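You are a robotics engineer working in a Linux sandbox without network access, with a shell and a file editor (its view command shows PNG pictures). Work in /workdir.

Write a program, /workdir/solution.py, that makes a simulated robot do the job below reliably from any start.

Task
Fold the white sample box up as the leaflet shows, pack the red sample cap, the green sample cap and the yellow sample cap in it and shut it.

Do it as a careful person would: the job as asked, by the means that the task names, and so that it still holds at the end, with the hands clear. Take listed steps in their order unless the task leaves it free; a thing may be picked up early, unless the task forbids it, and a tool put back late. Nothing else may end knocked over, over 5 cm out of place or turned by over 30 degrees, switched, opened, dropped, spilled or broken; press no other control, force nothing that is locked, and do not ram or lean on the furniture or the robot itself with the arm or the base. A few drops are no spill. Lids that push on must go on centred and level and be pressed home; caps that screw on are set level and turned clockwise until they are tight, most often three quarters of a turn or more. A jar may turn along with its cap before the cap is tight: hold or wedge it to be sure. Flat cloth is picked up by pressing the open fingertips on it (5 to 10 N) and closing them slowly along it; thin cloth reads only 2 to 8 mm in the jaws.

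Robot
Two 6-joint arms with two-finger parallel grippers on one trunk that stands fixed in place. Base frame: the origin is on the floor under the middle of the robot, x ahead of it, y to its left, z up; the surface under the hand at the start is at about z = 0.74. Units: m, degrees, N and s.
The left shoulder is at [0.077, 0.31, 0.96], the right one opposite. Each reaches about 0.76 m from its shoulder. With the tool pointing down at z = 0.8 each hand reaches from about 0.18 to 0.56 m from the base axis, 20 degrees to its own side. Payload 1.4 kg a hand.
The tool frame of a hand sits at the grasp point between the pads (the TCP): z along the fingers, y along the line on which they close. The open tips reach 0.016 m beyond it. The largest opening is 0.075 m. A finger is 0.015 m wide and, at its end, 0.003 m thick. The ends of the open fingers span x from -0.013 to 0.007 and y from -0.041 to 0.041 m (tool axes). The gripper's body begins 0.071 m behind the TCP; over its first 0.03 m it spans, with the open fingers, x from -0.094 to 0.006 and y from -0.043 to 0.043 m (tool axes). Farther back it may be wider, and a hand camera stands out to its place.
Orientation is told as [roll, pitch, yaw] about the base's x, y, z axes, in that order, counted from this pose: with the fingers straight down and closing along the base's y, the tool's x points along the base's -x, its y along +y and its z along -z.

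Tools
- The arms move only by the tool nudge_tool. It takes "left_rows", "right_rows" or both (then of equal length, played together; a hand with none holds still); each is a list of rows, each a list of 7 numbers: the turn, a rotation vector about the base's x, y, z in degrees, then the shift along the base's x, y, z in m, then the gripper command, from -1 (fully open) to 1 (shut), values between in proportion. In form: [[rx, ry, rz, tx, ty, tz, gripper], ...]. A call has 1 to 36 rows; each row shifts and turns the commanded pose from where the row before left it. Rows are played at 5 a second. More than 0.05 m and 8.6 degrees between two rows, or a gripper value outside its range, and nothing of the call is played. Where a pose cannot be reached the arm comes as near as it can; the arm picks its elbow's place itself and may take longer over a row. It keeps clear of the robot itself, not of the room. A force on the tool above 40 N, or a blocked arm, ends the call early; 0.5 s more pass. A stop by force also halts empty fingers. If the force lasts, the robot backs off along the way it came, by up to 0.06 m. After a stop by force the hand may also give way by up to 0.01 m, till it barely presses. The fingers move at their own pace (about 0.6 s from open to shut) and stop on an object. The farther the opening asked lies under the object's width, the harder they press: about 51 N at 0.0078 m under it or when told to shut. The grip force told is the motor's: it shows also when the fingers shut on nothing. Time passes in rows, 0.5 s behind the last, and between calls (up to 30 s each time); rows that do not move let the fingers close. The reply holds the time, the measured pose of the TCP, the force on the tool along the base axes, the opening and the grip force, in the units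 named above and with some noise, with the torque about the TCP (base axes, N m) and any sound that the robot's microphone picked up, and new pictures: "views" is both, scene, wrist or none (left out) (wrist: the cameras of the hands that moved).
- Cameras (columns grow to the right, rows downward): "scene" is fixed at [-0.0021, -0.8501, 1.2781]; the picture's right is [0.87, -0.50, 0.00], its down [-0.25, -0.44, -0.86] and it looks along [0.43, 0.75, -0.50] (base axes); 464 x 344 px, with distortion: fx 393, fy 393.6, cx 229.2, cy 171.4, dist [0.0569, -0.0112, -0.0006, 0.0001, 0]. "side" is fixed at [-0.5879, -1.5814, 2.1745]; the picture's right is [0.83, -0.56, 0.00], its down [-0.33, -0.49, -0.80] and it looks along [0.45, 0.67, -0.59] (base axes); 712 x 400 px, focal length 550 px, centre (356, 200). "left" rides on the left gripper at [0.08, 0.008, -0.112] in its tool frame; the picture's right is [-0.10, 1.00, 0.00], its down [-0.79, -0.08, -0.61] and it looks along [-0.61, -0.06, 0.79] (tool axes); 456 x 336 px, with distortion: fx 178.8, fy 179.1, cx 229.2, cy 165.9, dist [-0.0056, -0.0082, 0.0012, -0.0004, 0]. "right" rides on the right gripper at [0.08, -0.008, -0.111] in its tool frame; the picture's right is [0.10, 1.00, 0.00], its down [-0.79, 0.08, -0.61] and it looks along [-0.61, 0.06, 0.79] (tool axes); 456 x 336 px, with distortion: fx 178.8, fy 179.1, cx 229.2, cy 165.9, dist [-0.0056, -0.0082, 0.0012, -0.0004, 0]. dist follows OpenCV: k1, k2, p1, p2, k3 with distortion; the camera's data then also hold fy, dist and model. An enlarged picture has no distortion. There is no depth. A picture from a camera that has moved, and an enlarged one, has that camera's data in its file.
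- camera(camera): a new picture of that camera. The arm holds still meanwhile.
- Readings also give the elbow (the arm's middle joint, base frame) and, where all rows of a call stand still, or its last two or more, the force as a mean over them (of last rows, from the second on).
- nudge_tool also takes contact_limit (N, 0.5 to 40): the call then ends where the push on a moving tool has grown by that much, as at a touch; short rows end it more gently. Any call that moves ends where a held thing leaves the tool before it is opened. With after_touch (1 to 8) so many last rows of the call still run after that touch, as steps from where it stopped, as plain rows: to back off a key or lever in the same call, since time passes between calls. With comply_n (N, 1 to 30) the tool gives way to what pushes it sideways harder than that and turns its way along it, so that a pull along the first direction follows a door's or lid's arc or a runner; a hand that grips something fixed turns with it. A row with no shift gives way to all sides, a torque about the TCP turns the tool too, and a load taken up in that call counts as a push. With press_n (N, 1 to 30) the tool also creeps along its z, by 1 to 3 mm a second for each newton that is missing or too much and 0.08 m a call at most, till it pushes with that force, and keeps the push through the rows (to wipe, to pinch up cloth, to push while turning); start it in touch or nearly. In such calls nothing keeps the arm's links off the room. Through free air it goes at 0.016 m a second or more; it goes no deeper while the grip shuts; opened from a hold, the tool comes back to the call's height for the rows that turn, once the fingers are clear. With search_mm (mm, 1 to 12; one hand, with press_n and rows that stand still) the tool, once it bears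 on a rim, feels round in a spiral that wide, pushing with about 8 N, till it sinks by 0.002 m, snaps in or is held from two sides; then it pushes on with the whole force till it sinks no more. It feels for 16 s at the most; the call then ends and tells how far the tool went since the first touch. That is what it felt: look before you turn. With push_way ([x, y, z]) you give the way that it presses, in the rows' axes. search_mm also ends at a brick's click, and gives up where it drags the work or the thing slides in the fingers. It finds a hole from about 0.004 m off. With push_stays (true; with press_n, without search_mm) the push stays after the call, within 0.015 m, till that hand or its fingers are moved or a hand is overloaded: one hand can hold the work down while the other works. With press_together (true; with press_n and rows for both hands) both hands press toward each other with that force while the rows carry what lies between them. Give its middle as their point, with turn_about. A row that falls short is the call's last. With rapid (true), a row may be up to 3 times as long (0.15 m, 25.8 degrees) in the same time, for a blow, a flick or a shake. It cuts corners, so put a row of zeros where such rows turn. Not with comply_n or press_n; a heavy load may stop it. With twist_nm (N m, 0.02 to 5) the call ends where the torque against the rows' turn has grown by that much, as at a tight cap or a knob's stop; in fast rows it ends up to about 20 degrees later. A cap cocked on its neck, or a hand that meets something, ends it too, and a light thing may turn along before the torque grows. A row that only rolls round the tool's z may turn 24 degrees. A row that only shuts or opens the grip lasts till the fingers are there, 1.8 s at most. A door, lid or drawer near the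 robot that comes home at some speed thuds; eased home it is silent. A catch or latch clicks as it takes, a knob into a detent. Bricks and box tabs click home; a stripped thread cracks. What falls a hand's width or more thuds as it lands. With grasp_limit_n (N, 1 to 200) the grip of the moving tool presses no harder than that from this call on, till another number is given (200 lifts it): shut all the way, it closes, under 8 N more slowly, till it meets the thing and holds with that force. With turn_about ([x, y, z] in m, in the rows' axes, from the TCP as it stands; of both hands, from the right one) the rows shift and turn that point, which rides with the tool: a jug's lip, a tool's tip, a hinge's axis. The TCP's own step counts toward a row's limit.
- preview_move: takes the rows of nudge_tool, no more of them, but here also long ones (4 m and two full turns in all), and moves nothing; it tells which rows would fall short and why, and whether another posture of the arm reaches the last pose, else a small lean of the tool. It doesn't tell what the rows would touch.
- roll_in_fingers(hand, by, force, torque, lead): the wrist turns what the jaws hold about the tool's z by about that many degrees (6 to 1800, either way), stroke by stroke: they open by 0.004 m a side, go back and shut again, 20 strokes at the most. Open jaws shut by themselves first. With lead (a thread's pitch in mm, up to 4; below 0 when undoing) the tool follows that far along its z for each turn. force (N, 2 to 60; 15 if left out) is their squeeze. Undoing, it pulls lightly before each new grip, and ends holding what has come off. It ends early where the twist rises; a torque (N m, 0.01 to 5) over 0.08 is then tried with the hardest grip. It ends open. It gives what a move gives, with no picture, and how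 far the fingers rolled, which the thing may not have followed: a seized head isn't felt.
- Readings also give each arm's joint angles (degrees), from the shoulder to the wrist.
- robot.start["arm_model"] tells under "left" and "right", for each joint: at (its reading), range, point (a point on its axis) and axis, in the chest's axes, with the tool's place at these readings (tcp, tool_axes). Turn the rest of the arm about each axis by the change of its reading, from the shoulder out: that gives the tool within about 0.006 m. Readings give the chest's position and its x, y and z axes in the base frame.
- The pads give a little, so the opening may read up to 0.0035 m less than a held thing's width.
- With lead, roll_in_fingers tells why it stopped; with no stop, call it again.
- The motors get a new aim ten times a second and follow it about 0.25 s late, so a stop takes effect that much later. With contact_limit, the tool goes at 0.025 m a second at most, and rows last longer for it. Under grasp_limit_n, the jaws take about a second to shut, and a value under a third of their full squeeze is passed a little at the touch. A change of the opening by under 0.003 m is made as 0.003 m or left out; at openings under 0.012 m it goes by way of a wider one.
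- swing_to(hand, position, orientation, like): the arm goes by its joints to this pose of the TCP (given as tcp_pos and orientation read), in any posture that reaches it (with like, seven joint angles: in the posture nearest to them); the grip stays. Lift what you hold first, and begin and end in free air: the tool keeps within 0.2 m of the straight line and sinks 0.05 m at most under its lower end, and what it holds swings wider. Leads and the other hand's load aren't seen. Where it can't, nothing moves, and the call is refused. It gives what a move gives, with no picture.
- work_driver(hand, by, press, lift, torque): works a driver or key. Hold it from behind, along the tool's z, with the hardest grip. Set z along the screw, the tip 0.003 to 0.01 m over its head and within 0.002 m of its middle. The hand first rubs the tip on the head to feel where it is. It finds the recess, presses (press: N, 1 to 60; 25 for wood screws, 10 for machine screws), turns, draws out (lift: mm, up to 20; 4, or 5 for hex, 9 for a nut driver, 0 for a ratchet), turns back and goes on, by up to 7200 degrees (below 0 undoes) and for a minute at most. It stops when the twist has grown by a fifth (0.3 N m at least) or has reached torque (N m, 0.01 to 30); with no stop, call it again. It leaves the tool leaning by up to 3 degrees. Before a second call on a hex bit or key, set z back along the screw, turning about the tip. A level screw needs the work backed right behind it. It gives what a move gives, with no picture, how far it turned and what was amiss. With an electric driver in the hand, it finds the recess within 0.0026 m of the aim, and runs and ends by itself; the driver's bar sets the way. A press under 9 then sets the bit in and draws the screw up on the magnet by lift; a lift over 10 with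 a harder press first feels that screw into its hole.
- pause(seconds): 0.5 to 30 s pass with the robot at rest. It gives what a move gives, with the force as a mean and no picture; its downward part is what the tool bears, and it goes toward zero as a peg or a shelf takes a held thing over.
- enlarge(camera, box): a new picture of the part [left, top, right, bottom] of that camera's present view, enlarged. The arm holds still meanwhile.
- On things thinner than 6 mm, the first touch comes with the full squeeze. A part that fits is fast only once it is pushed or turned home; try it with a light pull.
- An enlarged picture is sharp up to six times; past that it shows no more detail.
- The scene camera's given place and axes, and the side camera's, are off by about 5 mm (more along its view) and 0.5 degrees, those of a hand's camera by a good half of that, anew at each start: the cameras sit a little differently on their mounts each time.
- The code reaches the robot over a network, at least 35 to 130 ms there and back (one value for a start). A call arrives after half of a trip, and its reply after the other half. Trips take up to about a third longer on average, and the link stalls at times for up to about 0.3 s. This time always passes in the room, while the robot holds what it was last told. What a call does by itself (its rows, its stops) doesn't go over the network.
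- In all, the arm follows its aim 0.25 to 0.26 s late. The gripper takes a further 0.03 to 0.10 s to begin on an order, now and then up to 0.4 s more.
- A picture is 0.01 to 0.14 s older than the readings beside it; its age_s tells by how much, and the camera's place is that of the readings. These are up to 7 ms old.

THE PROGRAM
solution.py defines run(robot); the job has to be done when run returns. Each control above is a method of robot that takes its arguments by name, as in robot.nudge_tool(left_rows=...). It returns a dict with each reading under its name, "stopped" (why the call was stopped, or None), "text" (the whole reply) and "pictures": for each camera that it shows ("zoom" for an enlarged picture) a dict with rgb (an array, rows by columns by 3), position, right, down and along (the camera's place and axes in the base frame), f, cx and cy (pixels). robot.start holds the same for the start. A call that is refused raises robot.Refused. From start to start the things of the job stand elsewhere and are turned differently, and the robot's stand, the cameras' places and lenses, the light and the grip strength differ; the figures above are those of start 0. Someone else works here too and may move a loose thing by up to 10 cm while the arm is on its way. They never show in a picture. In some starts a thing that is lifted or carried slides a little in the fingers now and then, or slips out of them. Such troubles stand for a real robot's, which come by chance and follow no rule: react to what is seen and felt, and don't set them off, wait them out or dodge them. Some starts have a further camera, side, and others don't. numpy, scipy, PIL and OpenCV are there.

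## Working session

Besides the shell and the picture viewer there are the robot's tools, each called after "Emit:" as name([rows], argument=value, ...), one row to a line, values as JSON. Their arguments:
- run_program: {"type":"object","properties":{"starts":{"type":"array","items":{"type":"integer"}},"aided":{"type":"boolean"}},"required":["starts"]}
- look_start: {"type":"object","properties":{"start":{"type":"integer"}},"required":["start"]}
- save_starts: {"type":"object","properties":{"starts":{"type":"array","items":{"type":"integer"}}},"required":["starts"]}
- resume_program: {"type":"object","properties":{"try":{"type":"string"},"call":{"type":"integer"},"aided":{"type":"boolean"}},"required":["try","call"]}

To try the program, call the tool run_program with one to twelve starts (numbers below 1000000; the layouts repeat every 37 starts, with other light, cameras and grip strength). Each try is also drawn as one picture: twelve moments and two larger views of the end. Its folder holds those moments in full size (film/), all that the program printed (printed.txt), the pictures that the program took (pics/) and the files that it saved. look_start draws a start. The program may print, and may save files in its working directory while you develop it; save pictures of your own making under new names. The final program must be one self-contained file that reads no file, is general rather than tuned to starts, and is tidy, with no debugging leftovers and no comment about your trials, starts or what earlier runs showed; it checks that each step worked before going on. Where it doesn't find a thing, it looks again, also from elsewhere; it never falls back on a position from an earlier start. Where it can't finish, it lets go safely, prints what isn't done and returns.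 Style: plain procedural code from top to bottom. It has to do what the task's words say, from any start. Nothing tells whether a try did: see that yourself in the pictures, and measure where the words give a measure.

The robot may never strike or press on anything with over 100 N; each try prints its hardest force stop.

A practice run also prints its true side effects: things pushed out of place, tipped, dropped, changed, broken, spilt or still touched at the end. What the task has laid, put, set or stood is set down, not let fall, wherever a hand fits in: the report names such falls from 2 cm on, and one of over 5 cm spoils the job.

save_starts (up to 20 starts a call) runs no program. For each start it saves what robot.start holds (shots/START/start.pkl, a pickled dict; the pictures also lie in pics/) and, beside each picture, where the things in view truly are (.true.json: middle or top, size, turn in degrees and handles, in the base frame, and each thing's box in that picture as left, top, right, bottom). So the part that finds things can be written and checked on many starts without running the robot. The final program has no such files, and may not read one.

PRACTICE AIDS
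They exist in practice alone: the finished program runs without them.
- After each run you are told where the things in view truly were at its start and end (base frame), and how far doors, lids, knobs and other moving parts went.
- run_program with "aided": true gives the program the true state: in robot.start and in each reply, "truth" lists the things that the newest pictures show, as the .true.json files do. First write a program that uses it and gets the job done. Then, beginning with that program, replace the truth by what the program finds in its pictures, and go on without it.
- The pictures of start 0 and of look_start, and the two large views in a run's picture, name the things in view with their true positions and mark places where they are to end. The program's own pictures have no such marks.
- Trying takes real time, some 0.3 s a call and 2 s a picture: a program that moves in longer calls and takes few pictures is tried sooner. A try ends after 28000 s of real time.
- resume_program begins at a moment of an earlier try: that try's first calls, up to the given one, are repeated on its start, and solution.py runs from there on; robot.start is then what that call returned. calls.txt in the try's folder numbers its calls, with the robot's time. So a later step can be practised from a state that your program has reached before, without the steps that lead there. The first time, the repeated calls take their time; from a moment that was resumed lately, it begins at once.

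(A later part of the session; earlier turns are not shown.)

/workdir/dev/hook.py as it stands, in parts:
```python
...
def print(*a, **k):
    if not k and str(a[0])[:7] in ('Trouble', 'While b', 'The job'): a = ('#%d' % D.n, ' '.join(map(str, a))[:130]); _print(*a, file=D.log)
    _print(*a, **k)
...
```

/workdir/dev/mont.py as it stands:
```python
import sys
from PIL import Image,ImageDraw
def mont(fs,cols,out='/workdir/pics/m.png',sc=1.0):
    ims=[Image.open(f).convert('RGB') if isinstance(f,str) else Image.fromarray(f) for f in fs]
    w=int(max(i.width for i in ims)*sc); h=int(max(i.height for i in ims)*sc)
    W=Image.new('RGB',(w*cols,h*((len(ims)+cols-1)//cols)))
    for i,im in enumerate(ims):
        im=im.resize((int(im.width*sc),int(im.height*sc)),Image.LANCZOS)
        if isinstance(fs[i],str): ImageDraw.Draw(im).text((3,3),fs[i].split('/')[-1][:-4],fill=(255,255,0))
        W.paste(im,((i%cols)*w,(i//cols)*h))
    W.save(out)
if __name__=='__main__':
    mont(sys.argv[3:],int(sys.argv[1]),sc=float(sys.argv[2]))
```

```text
truly, parts that move: white sample box right side turns from 90 (shut) to 0 (open) degrees: 0 at the start, 0 to 161 on the way, 90 at the end; white sample box right front ear turns from 90 (shut) to 0 (open) degrees: -0 at the start, -78.5 to 172 on the way, 89.6 at the end; white sample box right back ear turns from 90 (shut) to 0 (open) degrees: 0 at the start, -78.4 to 172 on the way, 90.7 at the end; white sample box inner wall turns from 90 (shut) to 0 (open) degrees: 0 at the start, -0.3 to 110.6 on the way, 99.1 at the end; white sample box wall top turns from 90 (shut) to 0 (open) degrees: -0 at the start, -0.4 to 93.2 on the way, 80 at the end; white sample box front wall turns from 90 (shut) to 0 (open) degrees: -0 at the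 start, -0.1 to 90.7 on the way, 89.5 at the end; white sample box back wall turns from 90 (shut) to 0 (open) degrees: -0 at the start, -2 to 90.6 on the way, 87.7 at the end; white sample box right lid wing turns from 90 (shut) to 0 (open) degrees: 0 at the start, 0 to 172 on the way, 101.7 at the end
Trouble before the caps are out of the way: the green cap is not in the jaws
The box is folded, packed and shut.

start 411: the program ran to its end; ended at 1022 s after 655 calls; force stops 0; side effects: none; picture: runs/164_start411/film.png
truly, at the start (base frame, m): white sample box middle [0.506, -0.145, 0.741], turned 178.0 degrees; red sample cap middle [0.403, 0.203, 0.753], turned 28.0 degrees; white sample box inside top [0.506, -0.147, 0.743], turned 178.0 degrees; green sample cap middle [0.742, 0.218, 0.753], turned -159.0 degrees; yellow sample cap middle [0.594, 0.281, 0.753], turned 117.0 degrees; white sample box right side middle [0.394, -0.142, 0.741], turned to 0.0 degrees (shut 90.0, open 0.0); white sample box right front ear middle [0.398, -0.025, 0.741], turned to -0.0 degrees (shut 90.0, open 0.0); white sample box right back ear middle [0.391, -0.259, 0.741], turned to 0.0 degrees (shut 90.0, open 0.0); white sample box front wall middle [0.51, -0.028, 0.741], turned to -0.0 degrees (shut 90.0, open 0.0); white sample box wall top middle [0.51, 0.001, 0.741], turned to -0.0 degrees (shut 90.0, open 0.0); purple paste jar middle [0.385, 0.395, 0.759], turned -90.0 degrees; white paste jar middle [0.385, 0.565, 0.759], turned -90.0 degrees; white sample box inner wall middle [0.511, 0.029, 0.741], turned to 0.0 degrees (shut 90.0, open 0.0); white sample box back wall middle [0.503, -0.262, 0.741], turned to -0.0 degrees (shut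 90.0, open 0.0); white sample box right lid wing middle [0.398, -0.375, 0.741], turned to 0.0 degrees (shut 90.0, open 0.0); white sample box left side middle [0.619, -0.148, 0.741], turned to 0.0 degrees (shut 90.0, open 0.0)
truly, at the end (base frame, m): white sample box middle [0.418, 0.03, 0.741], turned 178.0 degrees; red sample cap middle [0.415, -0.011, 0.756], turned -54.0 degrees; white sample box inside top [0.418, 0.028, 0.743], turned 178.0 degrees; green sample cap middle [0.382, 0.05, 0.756], turned 143.0 degrees; yellow sample cap middle [0.451, 0.049, 0.756], turned -180.0 degrees; white sample box wall top middle [0.42, 0.118, 0.793], turned to 82.6 degrees (shut 90.0, open 0.0); white sample box right front ear middle [0.363, 0.12, 0.767], turned to 89.6 degrees (shut 90.0, open 0.0); white sample box right lid wing middle [0.338, 0.028, 0.77], turned to 95.6 degrees (shut 90.0, open 0.0); white sample box right side middle [0.331, 0.032, 0.767], turned to 90.3 degrees (shut 90.0, open 0.0); white sample box inner wall middle [0.42, 0.114, 0.768], turned to 96.5 degrees (shut 90.0, open 0.0); white sample box lid flap middle [0.42, 0.11, 0.767], turned to 86.1 degrees (shut 90.0, open 0.0); white sample box lid middle [0.418, 0.023, 0.79], turned to 93.7 degrees (shut 90.0, open 0.0); white sample box front wall middle [0.42, 0.122, 0.767], turned to 89.5 degrees (shut 90.0, open 0.0); white sample box left front ear middle [0.477, 0.117, 0.767], turned to 89.6 degrees (shut 90.0, open 0.0); white sample box right back ear middle [0.358, -0.057, 0.767], turned to 90.2 degrees (shut 90.0, open 0.0); white sample box left lid wing middle [0.496, 0.023, 0.771], turned to 100.5 degrees (shut 90.0, open 0.0)
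truly, parts that move: white sample box right side turns from 90 (shut) to 0 (open) degrees: 0 at the start, 0 to 161.1 on the way, 90.3 at the end; white sample box right front ear turns from 90 (shut) to 0 (open) degrees: -0 at the start, -78.8 to 172 on the way, 89.6 at the end; white sample box right back ear turns from 90 (shut) to 0 (open) degrees: 0 at the start, -78.8 to 172 on the way, 90.2 at the end; white sample box front wall turns from 90 (shut) to 0 (open) degrees: -0 at the start, -0.1 to 90.7 on the way, 89.5 at the end; white sample box wall top turns from 90 (shut) to 0 (open) degrees: -0 at the start, -0 to 98 on the way, 82.6 at the end; white sample box inner wall turns from 90 (shut) to 0 (open) degrees: 0 at the start, -0.1 to 107.6 on the way, 96.5 at the end; white sample box back wall turns from 90 (shut) to 0 (open) degrees: -0 at the start, -2.2 to 90.5 on the way, 87.7 at the end; white sample box right lid wing turns from 90 (shut) to 0 (open) degrees: 0 at the start, -0.2 to 172 on the way, 95.6 at the end
Trouble before a wing is up: stopped in row 7 (right hand): the arm was blocked (hand on something outside); the commanded pose is now the measured one
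The box is folded, packed and shut.

start 416: the program ran to its end; ended at 1089 s after 674 calls; force stops 0; side effects: none; picture: runs/164_start416/film.png
truly, at the start (base frame, m): white sample box middle [0.493, -0.125, 0.741], turned -146.0 degrees; red sample cap middle [0.397, 0.161, 0.753], turned -136.0 degrees; white sample box inside top [0.494, -0.126, 0.743], turned -146.0 degrees; green sample cap middle [0.533, 0.175, 0.753], turned 26.0 degrees; yellow sample cap middle [0.643, 0.245, 0.753], turned -93.0 degrees; white paste jar middle [0.385, 0.515, 0.759], turned -90.0 degrees; white sample box right front ear middle [0.335, -0.089, 0.741], turned to -0.0 degrees (shut 90.0, open 0.0); purple paste jar middle [0.385, 0.345, 0.759], turned -90.0 degrees; white sample box wall top middle [0.412, -0.003, 0.741], turned to -0.0 degrees (shut 90.0, open 0.0); white sample box inner wall middle [0.397, 0.021, 0.741], turned to 0.0 degrees (shut 90.0, open 0.0); white sample box right side middle [0.4, -0.187, 0.741], turned to 0.0 degrees (shut 90.0, open 0.0); white sample box front wall middle [0.428, -0.027, 0.741], turned to -0.0 degrees (shut 90.0, open 0.0); white sample box right back ear middle [0.465, -0.284, 0.741], turned to 0.0 degrees (shut 90.0, open 0.0); white sample box left front ear middle [0.521, 0.035, 0.741], turned to -0.0 degrees (shut 90.0, open 0.0); teal box middle [0.57, 0.43, 0.767], turned -90.0 degrees; white sample box left side middle [0.587, -0.062, 0.741], turned to 0.0 degrees (shut 90.0, open 0.0)
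truly, at the end (base frame, m): white sample box middle [0.418, 0.04, 0.741], turned 177.0 degrees; red sample cap middle [0.415, -0.003, 0.756], turned 149.0 degrees; white sample box inside top [0.418, 0.038, 0.743], turned 177.0 degrees; green sample cap middle [0.383, 0.063, 0.756], turned 5.0 degrees; yellow sample cap middle [0.453, 0.057, 0.756], turned -67.0 degrees; white sample box wall top middle [0.423, 0.128, 0.793], turned to 82.6 degrees (shut 90.0, open 0.0); white sample box right front ear middle [0.366, 0.131, 0.767], turned to 89.6 degrees (shut 90.0, open 0.0); white sample box right lid wing middle [0.338, 0.04, 0.77], turned to 93.6 degrees (shut 90.0, open 0.0); white sample box right side middle [0.332, 0.044, 0.767], turned to 90.4 degrees (shut 90.0, open 0.0); white sample box inner wall middle [0.423, 0.124, 0.768], turned to 96.5 degrees (shut 90.0, open 0.0); white sample box lid flap middle [0.423, 0.12, 0.767], turned to 86.0 degrees (shut 90.0, open 0.0); white sample box front wall middle [0.423, 0.131, 0.767], turned to 89.5 degrees (shut 90.0, open 0.0); white sample box lid middle [0.418, 0.033, 0.79], turned to 93.8 degrees (shut 90.0, open 0.0); white sample box left front ear middle [0.48, 0.125, 0.767], turned to 89.6 degrees (shut 90.0, open 0.0); white sample box right back ear middle [0.356, -0.046, 0.767], turned to 89.8 degrees (shut 90.0, open 0.0); white sample box left lid wing middle [0.498, 0.031, 0.77], turned to 95.6 degrees (shut 90.0, open 0.0)
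truly, parts that move: white sample box right front ear turns from 90 (shut) to 0 (open) degrees: -0 at the start, -78.7 to 172 on the way, 89.6 at the end; white sample box wall top turns from 90 (shut) to 0 (open) degrees: -0 at the start, -0 to 98 on the way, 82.6 at the end; white sample box inner wall turns from 90 (shut) to 0 (open) degrees: 0 at the start, -0.2 to 108.3 on the way, 96.5 at the end; white sample box right side turns from 90 (shut) to 0 (open) degrees: 0 at the start, 0 to 161.1 on the way, 90.4 at the end; white sample box front wall turns from 90 (shut) to 0 (open) degrees: -0 at the start, -0.3 to 90.8 on the way, 89.5 at the end; white sample box right back ear turns from 90 (shut) to 0 (open) degrees: 0 at the start, -78.7 to 172 on the way, 89.8 at the end; white sample box left front ear turns from 90 (shut) to 0 (open) degrees: -0 at the start, -78.1 to 171.9 on the way, 89.6 at the end; white sample box left side turns from 90 (shut) to 0 (open) degrees: 0 at the start, 0 to 160.9 on the way, 90.4 at the end
The box is folded, packed and shut.

start 418: the program ran to its end; ended at 989 s after 622 calls; force stops 0; side effects: none; picture: runs/164_start418/film.png
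truly, at the start (base frame, m): white sample box middle [0.484, -0.158, 0.741], turned -157.0 degrees; red sample cap middle [0.483, 0.157, 0.753], turned -175.0 degrees; white sample box inside top [0.485, -0.159, 0.743], turned -157.0 degrees; green sample cap middle [0.437, 0.251, 0.753], turned -176.0 degrees; yellow sample cap middle [0.593, 0.143, 0.753], turned 74.0 degrees; purple paste jar middle [0.385, 0.345, 0.759], turned -90.0 degrees; white sample box right front ear middle [0.335, -0.094, 0.741], turned to -0.0 degrees (shut 90.0, open 0.0); white sample box inner wall middle [0.415, 0.003, 0.741], turned to 0.0 degrees (shut 90.0, open 0.0); white sample box wall top middle [0.426, -0.023, 0.741], turned to -0.0 degrees (shut 90.0, open 0.0); white sample box right side middle [0.381, -0.202, 0.741], turned to 0.0 degrees (shut 90.0, open 0.0); white sample box front wall middle [0.438, -0.05, 0.741], turned to -0.0 degrees (shut 90.0, open 0.0); white sample box left front ear middle [0.54, -0.005, 0.741], turned to -0.0 degrees (shut 90.0, open 0.0); white paste jar middle [0.385, 0.515, 0.759], turned -90.0 degrees; white sample box right back ear middle [0.428, -0.309, 0.741], turned to 0.0 degrees (shut 90.0, open 0.0); teal box middle [0.57, 0.43, 0.767], turned -90.0 degrees; white sample box left side middle [0.587, -0.113, 0.741], turned to 0.0 degrees (shut 90.0, open 0.0)
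truly, at the end (base frame, m): white sample box middle [0.423, 0.038, 0.741], turned 178.0 degrees; red sample cap middle [0.419, -0.007, 0.756], turned 107.0 degrees; white sample box inside top [0.423, 0.036, 0.743], turned 178.0 degrees; green sample cap middle [0.385, 0.061, 0.756], turned 157.0 degrees; yellow sample cap middle [0.457, 0.057, 0.756], turned 112.0 degrees; white sample box wall top middle [0.426, 0.126, 0.793], turned to 83.3 degrees (shut 90.0, open 0.0); white sample box right front ear middle [0.369, 0.128, 0.767], turned to 89.6 degrees (shut 90.0, open 0.0); white sample box right lid wing middle [0.343, 0.036, 0.77], turned to 95.8 degrees (shut 90.0, open 0.0); white sample box right side middle [0.336, 0.041, 0.767], turned to 90.4 degrees (shut 90.0, open 0.0); white sample box lid middle [0.422, 0.031, 0.79], turned to 94.0 degrees (shut 90.0, open 0.0); white sample box inner wall middle [0.425, 0.123, 0.768], turned to 95.9 degrees (shut 90.0, open 0.0); white sample box lid flap middle [0.425, 0.118, 0.766], turned to 85.8 degrees (shut 90.0, open 0.0); white sample box front wall middle [0.426, 0.13, 0.767], turned to 89.5 degrees (shut 90.0, open 0.0); white sample box left front ear middle [0.483, 0.124, 0.767], turned to 89.6 degrees (shut 90.0, open 0.0); white sample box right back ear middle [0.362, -0.048, 0.767], turned to 91.1 degrees (shut 90.0, open 0.0); white sample box left lid wing middle [0.503, 0.031, 0.77], turned to 95.1 degrees (shut 90.0, open 0.0)
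truly, parts that move: white sample box right front ear turns from 90 (shut) to 0 (open) degrees: -0 at the start, -78.9 to 172 on the way, 89.6 at the end; white sample box inner wall turns from 90 (shut) to 0 (open) degrees: 0 at the start, 0 to 109.2 on the way, 95.9 at the end; white sample box wall top turns from 90 (shut) to 0 (open) degrees: -0 at the start, -0 to 97.9 on the way, 83.3 at the end; white sample box right side turns from 90 (shut) to 0 (open) degrees: 0 at the start, 0 to 161.3 on the way, 90.4 at the end; white sample box front wall turns from 90 (shut) to 0 (open) degrees: -0 at the start, -0.1 to 90.7 on the way, 89.5 at the end; white sample box left front ear turns from 90 (shut) to 0 (open) degrees: -0 at the start, -78.9 to 172 on the way, 89.6 at the end; white sample box right back ear turns from 90 (shut) to 0 (open) degrees: 0 at the start, -78.9 to 172 on the way, 91.1 at the end; white sample box left side turns from 90 (shut) to 0 (open) degrees: 0 at the start, 0 to 161.3 on the way, 90.4 at the end
The box is folded, packed and shut.

start 423: the program ran to its end; ended at 1060 s after 678 calls; force stops 0; side effects: none; picture: runs/164_start423/film.png
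truly, at the start (base frame, m): white sample box middle [0.478, -0.183, 0.741], turned 148.0 degrees; red sample cap middle [0.429, 0.175, 0.753], turned 64.0 degrees; white sample box inside top [0.477, -0.184, 0.743], turned 148.0 degrees; green sample cap middle [0.59, 0.108, 0.753], turned 26.0 degrees; yellow sample cap middle [0.749, 0.17, 0.753], turned -100.0 degrees; white paste jar middle [0.385, 0.465, 0.759], turned -90.0 degrees; white sample box right side middle [0.383, -0.123, 0.741], turned to 0.0 degrees (shut 90.0, open 0.0); white sample box right back ear middle [0.321, -0.222, 0.741], turned to 0.0 degrees (shut 90.0, open 0.0); white sample box right front ear middle [0.446, -0.024, 0.741], turned to -0.0 degrees (shut 90.0, open 0.0); purple paste jar middle [0.385, 0.295, 0.759], turned -90.0 degrees; white sample box back wall middle [0.415, -0.282, 0.741], turned to -0.0 degrees (shut 90.0, open 0.0); white sample box right lid wing middle [0.268, -0.325, 0.741], turned to 0.0 degrees (shut 90.0, open 0.0); white sample box front wall middle [0.541, -0.084, 0.741], turned to -0.0 degrees (shut 90.0, open 0.0); white sample box lid middle [0.356, -0.377, 0.741], turned to -0.0 degrees (shut 90.0, open 0.0); white sample box wall top middle [0.556, -0.059, 0.741], turned to -0.0 degrees (shut 90.0, open 0.0); white sample box inner wall middle [0.571, -0.035, 0.741], turned to -0.0 degrees (shut 90.0, open 0.0)
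truly, at the end (base frame, m): white sample box middle [0.426, 0.033, 0.741], turned 177.0 degrees; red sample cap middle [0.424, -0.008, 0.756], turned 36.0 degrees; white sample box inside top [0.426, 0.031, 0.743], turned 177.0 degrees; green sample cap middle [0.389, 0.057, 0.756], turned 52.0 degrees; yellow sample cap middle [0.46, 0.053, 0.756], turned -16.0 degrees; white sample box wall top middle [0.43, 0.122, 0.793], turned to 82.1 degrees (shut 90.0, open 0.0); white sample box right front ear middle [0.373, 0.124, 0.767], turned to 89.6 degrees (shut 90.0, open 0.0); white sample box right lid wing middle [0.346, 0.033, 0.769], turned to 96.0 degrees (shut 90.0, open 0.0); white sample box right side middle [0.339, 0.037, 0.767], turned to 90.4 degrees (shut 90.0, open 0.0); white sample box lid middle [0.425, 0.026, 0.789], turned to 94.4 degrees (shut 90.0, open 0.0); white sample box inner wall middle [0.43, 0.118, 0.768], turned to 97.1 degrees (shut 90.0, open 0.0); white sample box front wall middle [0.43, 0.125, 0.767], turned to 89.5 degrees (shut 90.0, open 0.0); white sample box lid flap middle [0.43, 0.113, 0.765], turned to 85.4 degrees (shut 90.0, open 0.0); white sample box left front ear middle [0.487, 0.119, 0.767], turned to 89.6 degrees (shut 90.0, open 0.0); white sample box right back ear middle [0.364, -0.052, 0.767], turned to 90.9 degrees (shut 90.0, open 0.0); white sample box left lid wing middle [0.506, 0.025, 0.769], turned to 93.0 degrees (shut 90.0, open 0.0)
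truly, parts that move: white sample box right side turns from 90 (shut) to 0 (open) degrees: 0 at the start, 0 to 161.3 on the way, 90.4 at the end; white sample box right back ear turns from 90 (shut) to 0 (open) degrees: 0 at the start, -78.9 to 172 on the way, 90.9 at the end; white sample box right front ear turns from 90 (shut) to 0 (open) degrees: -0 at the start, -78.9 to 172 on the way, 89.6 at the end; white sample box back wall turns from 90 (shut) to 0 (open) degrees: -0 at the start, -2 to 90.6 on the way, 87.8 at the end; white sample box right lid wing turns from 90 (shut) to 0 (open) degrees: 0 at the start, 0 to 172 on the way, 96 at the end; white sample box front wall turns from 90 (shut) to 0 (open) degrees: -0 at the start, -0.7 to 90.7 on the way, 89.5 at the end; white sample box lid turns from 90 (shut) to 0 (open) degrees: -0 at the start, -1 to 94.4 on the way, 94.4 at the end; white sample box wall top turns from 90 (shut) to 0 (open) degrees: -0 at the start, -0.1 to 97.7 on the way, 82.1 at the end
The box is folded, packed and shut.

start 428: the program ran to its end; ended at 1044 s after 645 calls; force stops 0; side effects: none; picture: runs/164_start428/film.png
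truly, at the start (base frame, m): white sample box middle [0.387, -0.108, 0.741], turned 157.0 degrees; red sample cap middle [0.366, 0.214, 0.753], turned -6.0 degrees; white sample box inside top [0.386, -0.11, 0.743], turned 157.0 degrees; green sample cap middle [0.536, 0.247, 0.753], turned 112.0 degrees; yellow sample cap middle [0.267, 0.183, 0.753], turned 86.0 degrees; white sample box right side middle [0.283, -0.065, 0.741], turned to 0.0 degrees (shut 90.0, open 0.0); white sample box right back ear middle [0.238, -0.172, 0.741], turned to 0.0 degrees (shut 90.0, open 0.0); white sample box back wall middle [0.341, -0.216, 0.741], turned to -0.0 degrees (shut 90.0, open 0.0); white sample box right front ear middle [0.329, 0.043, 0.741], turned to -0.0 degrees (shut 90.0, open 0.0); white sample box front wall middle [0.432, 0.0, 0.741], turned to -0.0 degrees (shut 90.0, open 0.0); purple paste jar middle [0.235, 0.395, 0.759], turned -90.0 degrees; white sample box wall top middle [0.443, 0.026, 0.741], turned to -0.0 degrees (shut 90.0, open 0.0); white sample box left side middle [0.49, -0.152, 0.741], turned to 0.0 degrees (shut 90.0, open 0.0); white sample box inner wall middle [0.455, 0.053, 0.741], turned to 0.0 degrees (shut 90.0, open 0.0); white sample box left back ear middle [0.445, -0.259, 0.741], turned to 0.0 degrees (shut 90.0, open 0.0); white sample box left front ear middle [0.536, -0.044, 0.741], turned to -0.0 degrees (shut 90.0, open 0.0)
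truly, at the end (base frame, m): white sample box middle [0.423, 0.026, 0.741], turned 175.0 degrees; white sample box inside top [0.423, 0.024, 0.743], turned 175.0 degrees; green sample cap middle [0.456, 0.044, 0.756], turned 126.0 degrees; yellow sample cap middle [0.389, 0.048, 0.756], turned 159.0 degrees; white sample box wall top middle [0.431, 0.114, 0.793], turned to 81.2 degrees (shut 90.0, open 0.0); white sample box right front ear middle [0.374, 0.119, 0.767], turned to 89.6 degrees (shut 90.0, open 0.0); white sample box right lid wing middle [0.343, 0.028, 0.77], turned to 95.3 degrees (shut 90.0, open 0.0); white sample box right side middle [0.337, 0.033, 0.767], turned to 90.7 degrees (shut 90.0, open 0.0); white sample box inner wall middle [0.43, 0.11, 0.768], turned to 97.9 degrees (shut 90.0, open 0.0); white sample box lid middle [0.423, 0.019, 0.79], turned to 94.1 degrees (shut 90.0, open 0.0); white sample box front wall middle [0.431, 0.117, 0.767], turned to 89.5 degrees (shut 90.0, open 0.0); white sample box lid flap middle [0.43, 0.106, 0.766], turned to 85.7 degrees (shut 90.0, open 0.0); white sample box left front ear middle [0.487, 0.109, 0.767], turned to 89.6 degrees (shut 90.0, open 0.0); white sample box right back ear middle [0.359, -0.057, 0.767], turned to 90.9 degrees (shut 90.0, open 0.0); white sample box left lid wing middle [0.503, 0.015, 0.77], turned to 95.8 degrees (shut 90.0, open 0.0); white sample box back wall middle [0.416, -0.066, 0.767], turned to 87.7 degrees (shut 90.0, open 0.0)
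truly, parts that move: white sample box right side turns from 90 (shut) to 0 (open) degrees: 0 at the start, 0 to 160.8 on the way, 90.7 at the end; white sample box right back ear turns from 90 (shut) to 0 (open) degrees: 0 at the start, -77.8 to 172 on the way, 90.9 at the end; white sample box back wall turns from 90 (shut) to 0 (open) degrees: -0 at the start, -2.1 to 90.6 on the way, 87.7 at the end; white sample box right front ear turns from 90 (shut) to 0 (open) degrees: -0 at the start, -77.8 to 172 on the way, 89.6 at the end; white sample box front wall turns from 90 (shut) to 0 (open) degrees: -0 at the start, -1.3 to 90.7 on the way, 89.5 at the end; white sample box wall top turns from 90 (shut) to 0 (open) degrees: -0 at the start, -0 to 96.8 on the way, 81.2 at the end; white sample box left side turns from 90 (shut) to 0 (open) degrees: 0 at the start, 0 to 160.6 on the way, 90.1 at the end; white sample box inner wall turns from 90 (shut) to 0 (open) degrees: 0 at the start, -0.2 to 110.7 on the way, 97.9 at the end
The box is folded, packed and shut.

start 432: the program ran to its end; ended at 1087 s after 723 calls; force stops 0; side effects: none; picture: runs/164_start432/film.png
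truly, at the start (base frame, m): white sample box middle [0.494, -0.191, 0.741], turned -178.0 degrees; red sample cap middle [0.388, 0.13, 0.753], turned -87.0 degrees; white sample box inside top [0.494, -0.193, 0.743], turned -178.0 degrees; green sample cap middle [0.632, 0.087, 0.753], turned -110.0 degrees; yellow sample cap middle [0.674, 0.183, 0.753], turned 110.0 degrees; white sample box right side middle [0.382, -0.195, 0.741], turned to 0.0 degrees (shut 90.0, open 0.0); white sample box right back ear middle [0.386, -0.311, 0.741], turned to 0.0 degrees (shut 90.0, open 0.0); purple paste jar middle [0.385, 0.345, 0.759], turned -90.0 degrees; white sample box right front ear middle [0.379, -0.077, 0.741], turned to -0.0 degrees (shut 90.0, open 0.0); white sample box back wall middle [0.498, -0.308, 0.741], turned to -0.0 degrees (shut 90.0, open 0.0); white sample box inner wall middle [0.489, -0.017, 0.741], turned to 0.0 degrees (shut 90.0, open 0.0); white sample box front wall middle [0.491, -0.074, 0.741], turned to -0.0 degrees (shut 90.0, open 0.0); white sample box wall top middle [0.49, -0.045, 0.741], turned to -0.0 degrees (shut 90.0, open 0.0); white sample box right lid wing middle [0.4, -0.427, 0.741], turned to 0.0 degrees (shut 90.0, open 0.0); white sample box lid middle [0.501, -0.42, 0.741], turned to 0.0 degrees (shut 90.0, open 0.0); white sample box left side middle [0.607, -0.188, 0.741], turned to 0.0 degrees (shut 90.0, open 0.0)
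truly, at the end (base frame, m): white sample box middle [0.422, 0.046, 0.741], turned 177.0 degrees; red sample cap middle [0.418, 0.002, 0.756], turned -158.0 degrees; white sample box inside top [0.422, 0.044, 0.743], turned 177.0 degrees; green sample cap middle [0.385, 0.068, 0.756], turned -125.0 degrees; yellow sample cap middle [0.453, 0.064, 0.756], turned 132.0 degrees; white sample box wall top middle [0.426, 0.135, 0.793], turned to 80.6 degrees (shut 90.0, open 0.0); white sample box right front ear middle [0.369, 0.137, 0.767], turned to 89.6 degrees (shut 90.0, open 0.0); white sample box right lid wing middle [0.344, 0.046, 0.77], turned to 101.4 degrees (shut 90.0, open 0.0); white sample box right side middle [0.336, 0.05, 0.767], turned to 90.2 degrees (shut 90.0, open 0.0); white sample box lid middle [0.422, 0.039, 0.79], turned to 94.0 degrees (shut 90.0, open 0.0); white sample box inner wall middle [0.426, 0.131, 0.768], turned to 98.5 degrees (shut 90.0, open 0.0); white sample box lid flap middle [0.426, 0.126, 0.766], turned to 85.8 degrees (shut 90.0, open 0.0); white sample box front wall middle [0.426, 0.138, 0.767], turned to 89.5 degrees (shut 90.0, open 0.0); white sample box left front ear middle [0.483, 0.132, 0.767], turned to 89.6 degrees (shut 90.0, open 0.0); white sample box right back ear middle [0.36, -0.039, 0.767], turned to 89.5 degrees (shut 90.0, open 0.0); white sample box left lid wing middle [0.502, 0.038, 0.77], turned to 94.5 degrees (shut 90.0, open 0.0)
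truly, parts that move: white sample box right side turns from 90 (shut) to 0 (open) degrees: 0 at the start, 0 to 161 on the way, 90.2 at the end; white sample box right back ear turns from 90 (shut) to 0 (open) degrees: 0 at the start, -78.4 to 172 on the way, 89.5 at the end; white sample box right front ear turns from 90 (shut) to 0 (open) degrees: -0 at the start, -78.4 to 172 on the way, 89.6 at the end; white sample box back wall turns from 90 (shut) to 0 (open) degrees: -0 at the start, -2 to 90.5 on the way, 87.7 at the end; white sample box inner wall turns from 90 (shut) to 0 (open) degrees: 0 at the start, -0.1 to 109.7 on the way, 98.5 at the end; white sample box front wall turns from 90 (shut) to 0 (open) degrees: -0 at the start, -1.2 to 90.7 on the way, 89.5 at the end; white sample box wall top turns from 90 (shut) to 0 (open) degrees: -0 at the start, -0 to 97 on the way, 80.6 at the end; white sample box right lid wing turns from 90 (shut) to 0 (open) degrees: 0 at the start, -0.1 to 172 on the way, 101.4 at the end
The box is folded, packed and shut.

start 434: the program ran to its end; ended at 1120 s after 735 calls; force stops 0; side effects: none; picture: runs/164_start434/film.png
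truly, at the start (base frame, m): white sample box middle [0.545, -0.194, 0.741], turned 133.0 degrees; red sample cap middle [0.453, 0.035, 0.753], turned 128.0 degrees; white sample box inside top [0.544, -0.195, 0.743], turned 133.0 degrees; green sample cap middle [0.491, 0.138, 0.753], turned 61.0 degrees; yellow sample cap middle [0.618, 0.061, 0.753], turned -100.0 degrees; white sample box right back ear middle [0.383, -0.193, 0.741], turned to 0.0 degrees (shut 90.0, open 0.0); white sample box right side middle [0.468, -0.113, 0.741], turned to 0.0 degrees (shut 90.0, open 0.0); white sample box right lid wing middle [0.306, -0.279, 0.741], turned to 0.0 degrees (shut 90.0, open 0.0); white sample box back wall middle [0.459, -0.275, 0.741], turned to -0.0 degrees (shut 90.0, open 0.0); purple paste jar middle [0.385, 0.245, 0.759], turned -90.0 degrees; white sample box lid middle [0.378, -0.351, 0.741], turned to -0.0 degrees (shut 90.0, open 0.0); white sample box right front ear middle [0.554, -0.032, 0.741], turned to -0.0 degrees (shut 90.0, open 0.0); white sample box left back ear middle [0.537, -0.356, 0.741], turned to 0.0 degrees (shut 90.0, open 0.0); white sample box lid flap middle [0.3, -0.425, 0.741], turned to 0.0 degrees (shut 90.0, open 0.0); white sample box left lid wing middle [0.445, -0.428, 0.741], turned to 0.0 degrees (shut 90.0, open 0.0); white sample box front wall middle [0.63, -0.114, 0.741], turned to -0.0 degrees (shut 90.0, open 0.0)
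truly, at the end (base frame, m): white sample box middle [0.413, 0.011, 0.741], turned -180.0 degrees; red sample cap middle [0.414, -0.035, 0.756], turned 126.0 degrees; white sample box inside top [0.413, 0.009, 0.743], turned -180.0 degrees; green sample cap middle [0.38, 0.028, 0.756], turned 39.0 degrees; yellow sample cap middle [0.447, 0.03, 0.756], turned -65.0 degrees; white sample box wall top middle [0.413, 0.099, 0.793], turned to 82.4 degrees (shut 90.0, open 0.0); white sample box right front ear middle [0.356, 0.099, 0.767], turned to 89.6 degrees (shut 90.0, open 0.0); white sample box right lid wing middle [0.333, 0.006, 0.77], turned to 95.8 degrees (shut 90.0, open 0.0); white sample box right side middle [0.327, 0.01, 0.767], turned to 90.3 degrees (shut 90.0, open 0.0); white sample box inner wall middle [0.413, 0.095, 0.768], turned to 96.8 degrees (shut 90.0, open 0.0); white sample box lid middle [0.413, 0.004, 0.79], turned to 94.1 degrees (shut 90.0, open 0.0); white sample box lid flap middle [0.413, 0.091, 0.766], turned to 85.8 degrees (shut 90.0, open 0.0); white sample box front wall middle [0.413, 0.102, 0.767], turned to 89.5 degrees (shut 90.0, open 0.0); white sample box left front ear middle [0.47, 0.099, 0.767], turned to 89.6 degrees (shut 90.0, open 0.0); white sample box right back ear middle [0.356, -0.078, 0.767], turned to 90.9 degrees (shut 90.0, open 0.0); white sample box left lid wing middle [0.494, 0.007, 0.77], turned to 94.9 degrees (shut 90.0, open 0.0)
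truly, parts that move: white sample box right back ear turns from 90 (shut) to 0 (open) degrees: 0 at the start, -78.9 to 172 on the way, 90.9 at the end; white sample box right side turns from 90 (shut) to 0 (open) degrees: 0 at the start, -0.1 to 161.3 on the way, 90.3 at the end; white sample box right lid wing turns from 90 (shut) to 0 (open) degrees: 0 at the start, -0.1 to 172 on the way, 95.8 at the end; white sample box back wall turns from 90 (shut) to 0 (open) degrees: -0 at the start, -2 to 90.5 on the way, 87.8 at the end; white sample box lid turns from 90 (shut) to 0 (open) degrees: -0 at the start, -1 to 94.1 on the way, 94.1 at the end; white sample box right front ear turns from 90 (shut) to 0 (open) degrees: -0 at the start, -78.9 to 172 on the way, 89.6 at the end; white sample box left back ear turns from 90 (shut) to 0 (open) degrees: 0 at the start, -78.9 to 160.4 on the way, 89.5 at the end; white sample box lid flap turns from 90 (shut) to 0 (open) degrees: 0 at the start, 0 to 116.2 on the way, 85.8 at the end
Trouble before a side is up: stopped in row 7 (right hand): the arm was blocked (hand on something outside); the commanded pose is now the measured one
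The box is folded, packed and shut.

start 438: the program ran to its end; ended at 1083 s after 704 calls; force stops 0; side effects: none; picture: runs/164_start438/film.png
truly, at the start (base frame, m): white sample box middle [0.502, -0.161, 0.741], turned -148.0 degrees; red sample cap middle [0.453, 0.248, 0.753], turned -32.0 degrees; white sample box inside top [0.503, -0.162, 0.743], turned -148.0 degrees; green sample cap middle [0.516, 0.12, 0.753], turned -52.0 degrees; yellow sample cap middle [0.652, 0.169, 0.753], turned 28.0 degrees; white sample box right front ear middle [0.345, -0.12, 0.741], turned to -0.0 degrees (shut 90.0, open 0.0); white sample box right side middle [0.407, -0.22, 0.741], turned to 0.0 degrees (shut 90.0, open 0.0); white sample box wall top middle [0.425, -0.037, 0.741], turned to -0.0 degrees (shut 90.0, open 0.0); white sample box front wall middle [0.44, -0.061, 0.741], turned to -0.0 degrees (shut 90.0, open 0.0); white sample box inner wall middle [0.41, -0.012, 0.741], turned to 0.0 degrees (shut 90.0, open 0.0); white paste jar middle [0.385, 0.515, 0.759], turned -90.0 degrees; purple paste jar middle [0.385, 0.345, 0.759], turned -90.0 degrees; white sample box left front ear middle [0.536, -0.002, 0.741], turned to -0.0 degrees (shut 90.0, open 0.0); white sample box right back ear middle [0.469, -0.319, 0.741], turned to 0.0 degrees (shut 90.0, open 0.0); white sample box left side middle [0.598, -0.102, 0.741], turned to 0.0 degrees (shut 90.0, open 0.0); white sample box back wall middle [0.564, -0.26, 0.741], turned to -0.0 degrees (shut 90.0, open 0.0)
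truly, at the end (base frame, m): white sample box middle [0.421, 0.044, 0.741], turned 179.0 degrees; red sample cap middle [0.418, 0.002, 0.756], turned -60.0 degrees; white sample box inside top [0.421, 0.042, 0.743], turned 179.0 degrees; green sample cap middle [0.384, 0.066, 0.756], turned -63.0 degrees; yellow sample cap middle [0.456, 0.065, 0.756], turned 52.0 degrees; white sample box wall top middle [0.422, 0.132, 0.793], turned to 83.2 degrees (shut 90.0, open 0.0); white sample box right front ear middle [0.365, 0.133, 0.767], turned to 89.6 degrees (shut 90.0, open 0.0); white sample box right lid wing middle [0.34, 0.041, 0.769], turned to 94.3 degrees (shut 90.0, open 0.0); white sample box right side middle [0.334, 0.045, 0.767], turned to 90.3 degrees (shut 90.0, open 0.0); white sample box lid middle [0.421, 0.037, 0.789], turned to 94.3 degrees (shut 90.0, open 0.0); white sample box inner wall middle [0.422, 0.129, 0.768], turned to 96.0 degrees (shut 90.0, open 0.0); white sample box front wall middle [0.422, 0.136, 0.767], turned to 89.5 degrees (shut 90.0, open 0.0); white sample box lid flap middle [0.422, 0.124, 0.765], turned to 85.5 degrees (shut 90.0, open 0.0); white sample box left front ear middle [0.479, 0.131, 0.767], turned to 89.6 degrees (shut 90.0, open 0.0); white sample box right back ear middle [0.362, -0.044, 0.767], turned to 89.5 degrees (shut 90.0, open 0.0); white sample box left lid wing middle [0.5, 0.038, 0.769], turned to 96.9 degrees (shut 90.0, open 0.0)
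truly, parts that move: white sample box right front ear turns from 90 (shut) to 0 (open) degrees: -0 at the start, -78.7 to 172 on the way, 89.6 at the end; white sample box right side turns from 90 (shut) to 0 (open) degrees: 0 at the start, 0 to 161.1 on the way, 90.3 at the end; white sample box wall top turns from 90 (shut) to 0 (open) degrees: -0 at the start, -0.1 to 97.6 on the way, 83.2 at the end; white sample box front wall turns from 90 (shut) to 0 (open) degrees: -0 at the start, -0.7 to 90.7 on the way, 89.5 at the end; white sample box inner wall turns from 90 (shut) to 0 (open) degrees: 0 at the start, -0.2 to 107.7 on the way, 96 at the end; white sample box left front ear turns from 90 (shut) to 0 (open) degrees: -0 at the start, -78.9 to 169.6 on the way, 89.6 at the end; white sample box right back ear turns from 90 (shut) to 0 (open) degrees: 0 at the start, -78.7 to 172 on the way, 89.5 at the end; white sample box left side turns from 90 (shut) to 0 (open) degrees: 0 at the start, 0 to 161.2 on the way, 90.2 at the end
The box is folded, packed and shut.

start 441: the program ran to its end; ended at 1103 s after 705 calls; force stops 0; side effects: none; picture: runs/164_start441/film.png
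truly, at the start (base frame, m): white sample box middle [0.333, -0.141, 0.741], turned 148.0 degrees; red sample cap middle [0.284, 0.113, 0.753], turned -127.0 degrees; white sample box inside top [0.332, -0.143, 0.743], turned 148.0 degrees; green sample cap middle [0.428, 0.134, 0.753], turned -1.0 degrees; yellow sample cap middle [0.525, 0.158, 0.753], turned -4.0 degrees; white sample box right front ear middle [0.299, 0.017, 0.741], turned to -0.0 degrees (shut 90.0, open 0.0); white sample box right side middle [0.238, -0.083, 0.741], turned to 0.0 degrees (shut 90.0, open 0.0); white sample box back wall middle [0.272, -0.241, 0.741], turned to -0.0 degrees (shut 90.0, open 0.0); white sample box inner wall middle [0.425, 0.008, 0.741], turned to -0.0 degrees (shut 90.0, open 0.0); white sample box wall top middle [0.41, -0.017, 0.741], turned to -0.0 degrees (shut 90.0, open 0.0); white sample box right back ear middle [0.177, -0.182, 0.741], turned to 0.0 degrees (shut 90.0, open 0.0); white sample box front wall middle [0.395, -0.041, 0.741], turned to -0.0 degrees (shut 90.0, open 0.0); white sample box left side middle [0.429, -0.2, 0.741], turned to -0.0 degrees (shut 90.0, open 0.0); purple paste jar middle [0.235, 0.295, 0.759], turned -90.0 degrees; white sample box left back ear middle [0.368, -0.299, 0.741], turned to 0.0 degrees (shut 90.0, open 0.0); white sample box left front ear middle [0.49, -0.1, 0.741], turned to -0.0 degrees (shut 90.0, open 0.0)
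truly, at the end (base frame, m): white sample box middle [0.404, 0.035, 0.741], turned 177.0 degrees; red sample cap middle [0.4, -0.009, 0.756], turned -146.0 degrees; white sample box inside top [0.404, 0.034, 0.743], turned 177.0 degrees; green sample cap middle [0.368, 0.057, 0.756], turned -25.0 degrees; yellow sample cap middle [0.437, 0.053, 0.756], turned 22.0 degrees; white sample box wall top middle [0.408, 0.124, 0.793], turned to 81.9 degrees (shut 90.0, open 0.0); white sample box right front ear middle [0.351, 0.127, 0.767], turned to 89.6 degrees (shut 90.0, open 0.0); white sample box right lid wing middle [0.323, 0.035, 0.77], turned to 93.8 degrees (shut 90.0, open 0.0); white sample box right side middle [0.318, 0.04, 0.767], turned to 90.4 degrees (shut 90.0, open 0.0); white sample box lid middle [0.403, 0.028, 0.79], turned to 93.7 degrees (shut 90.0, open 0.0); white sample box inner wall middle [0.408, 0.12, 0.768], turned to 97.2 degrees (shut 90.0, open 0.0); white sample box lid flap middle [0.408, 0.115, 0.767], turned to 86.1 degrees (shut 90.0, open 0.0); white sample box front wall middle [0.408, 0.127, 0.767], turned to 89.5 degrees (shut 90.0, open 0.0); white sample box left front ear middle [0.465, 0.121, 0.767], turned to 89.6 degrees (shut 90.0, open 0.0); white sample box left lid wing middle [0.484, 0.027, 0.77], turned to 94.9 degrees (shut 90.0, open 0.0); white sample box left side middle [0.49, 0.031, 0.767], turned to 90.1 degrees (shut 90.0, open 0.0)
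truly, parts that move: white sample box right front ear turns from 90 (shut) to 0 (open) degrees: -0 at the start, -78.9 to 172 on the way, 89.6 at the end; white sample box right side turns from 90 (shut) to 0 (open) degrees: 0 at the start, 0 to 161.4 on the way, 90.4 at the end; white sample box back wall turns from 90 (shut) to 0 (open) degrees: -0 at the start, -1.9 to 90.6 on the way, 87.7 at the end; white sample box inner wall turns from 90 (shut) to 0 (open) degrees: -0 at the start, -0.1 to 111.2 on the way, 97.2 at the end; white sample box wall top turns from 90 (shut) to 0 (open) degrees: -0 at the start, -0 to 97.9 on the way, 81.9 at the end; white sample box right back ear turns from 90 (shut) to 0 (open) degrees: 0 at the start, -78.9 to 172 on the way, 90.3 at the end; white sample box front wall turns from 90 (shut) to 0 (open) degrees: -0 at the start, -0.6 to 90.8 on the way, 89.5 at the end; white sample box left side turns from 90 (shut) to 0 (open) degrees: -0 at the start, -0.1 to 161.1 on the way, 90.1 at the end
The box is folded, packed and shut.
```

```bash
cd /workdir; ls runs/164_start428/pics/*left.png | tail -4; ls runs/164_start407/pics/*.png | sed -n 1,18p | xargs -n1 basename | tr '\n' ' '; python3 dev/mont.py 4 0.8 $(ls runs/164_start428/pics/*left.png | tail -4) $(ls runs/164_start407/pics/*.png | sed -n 6,13p); cmp solution.py /tmp/solution_164.py && echo same; awk 'length>130{print FILENAME": "FNR": "length}' solution.py; python3 - <<'E'
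import ast,re
s=open('/workdir/solution.py').read(); t=ast.parse(s)
names=[n.name for n in t.body if isinstance(n,(ast.FunctionDef,ast.ClassDef))]+[x.id for n in t.body if isinstance(n,ast.Assign) for g in n.targets for x in ast.walk(g) if isinstance(x,ast.Name)]
print('unused',[n for n in names if len(re.findall(r'\b%s\b'%n,s))<2])
print([l.strip() for l in s.splitlines() if 'print(' in l])
E
```

```text
runs/164_start428/pics/612_left.png
runs/164_start428/pics/635_left.png
runs/164_start428/pics/638_left.png
runs/164_start428/pics/696_left.png
000_left.png 000_right.png 000_scene.png 000_side.png 003_left.png 007_right.png 010_right.png 014_left.png 018_left.png 023_left.png 028_left.png 039_left.png 043_right.png 046_right.png 050_left.png 054_left.png 058_left.png 073_left.png same
solution.py: 1735: 131
unused ['run']
["print('While backing off:', trouble)", "print('Trouble before %s: %s' % (what, trouble))", "print('The box is folded, packed and shut.')", "print('The job is not finished:', trouble)"]
```

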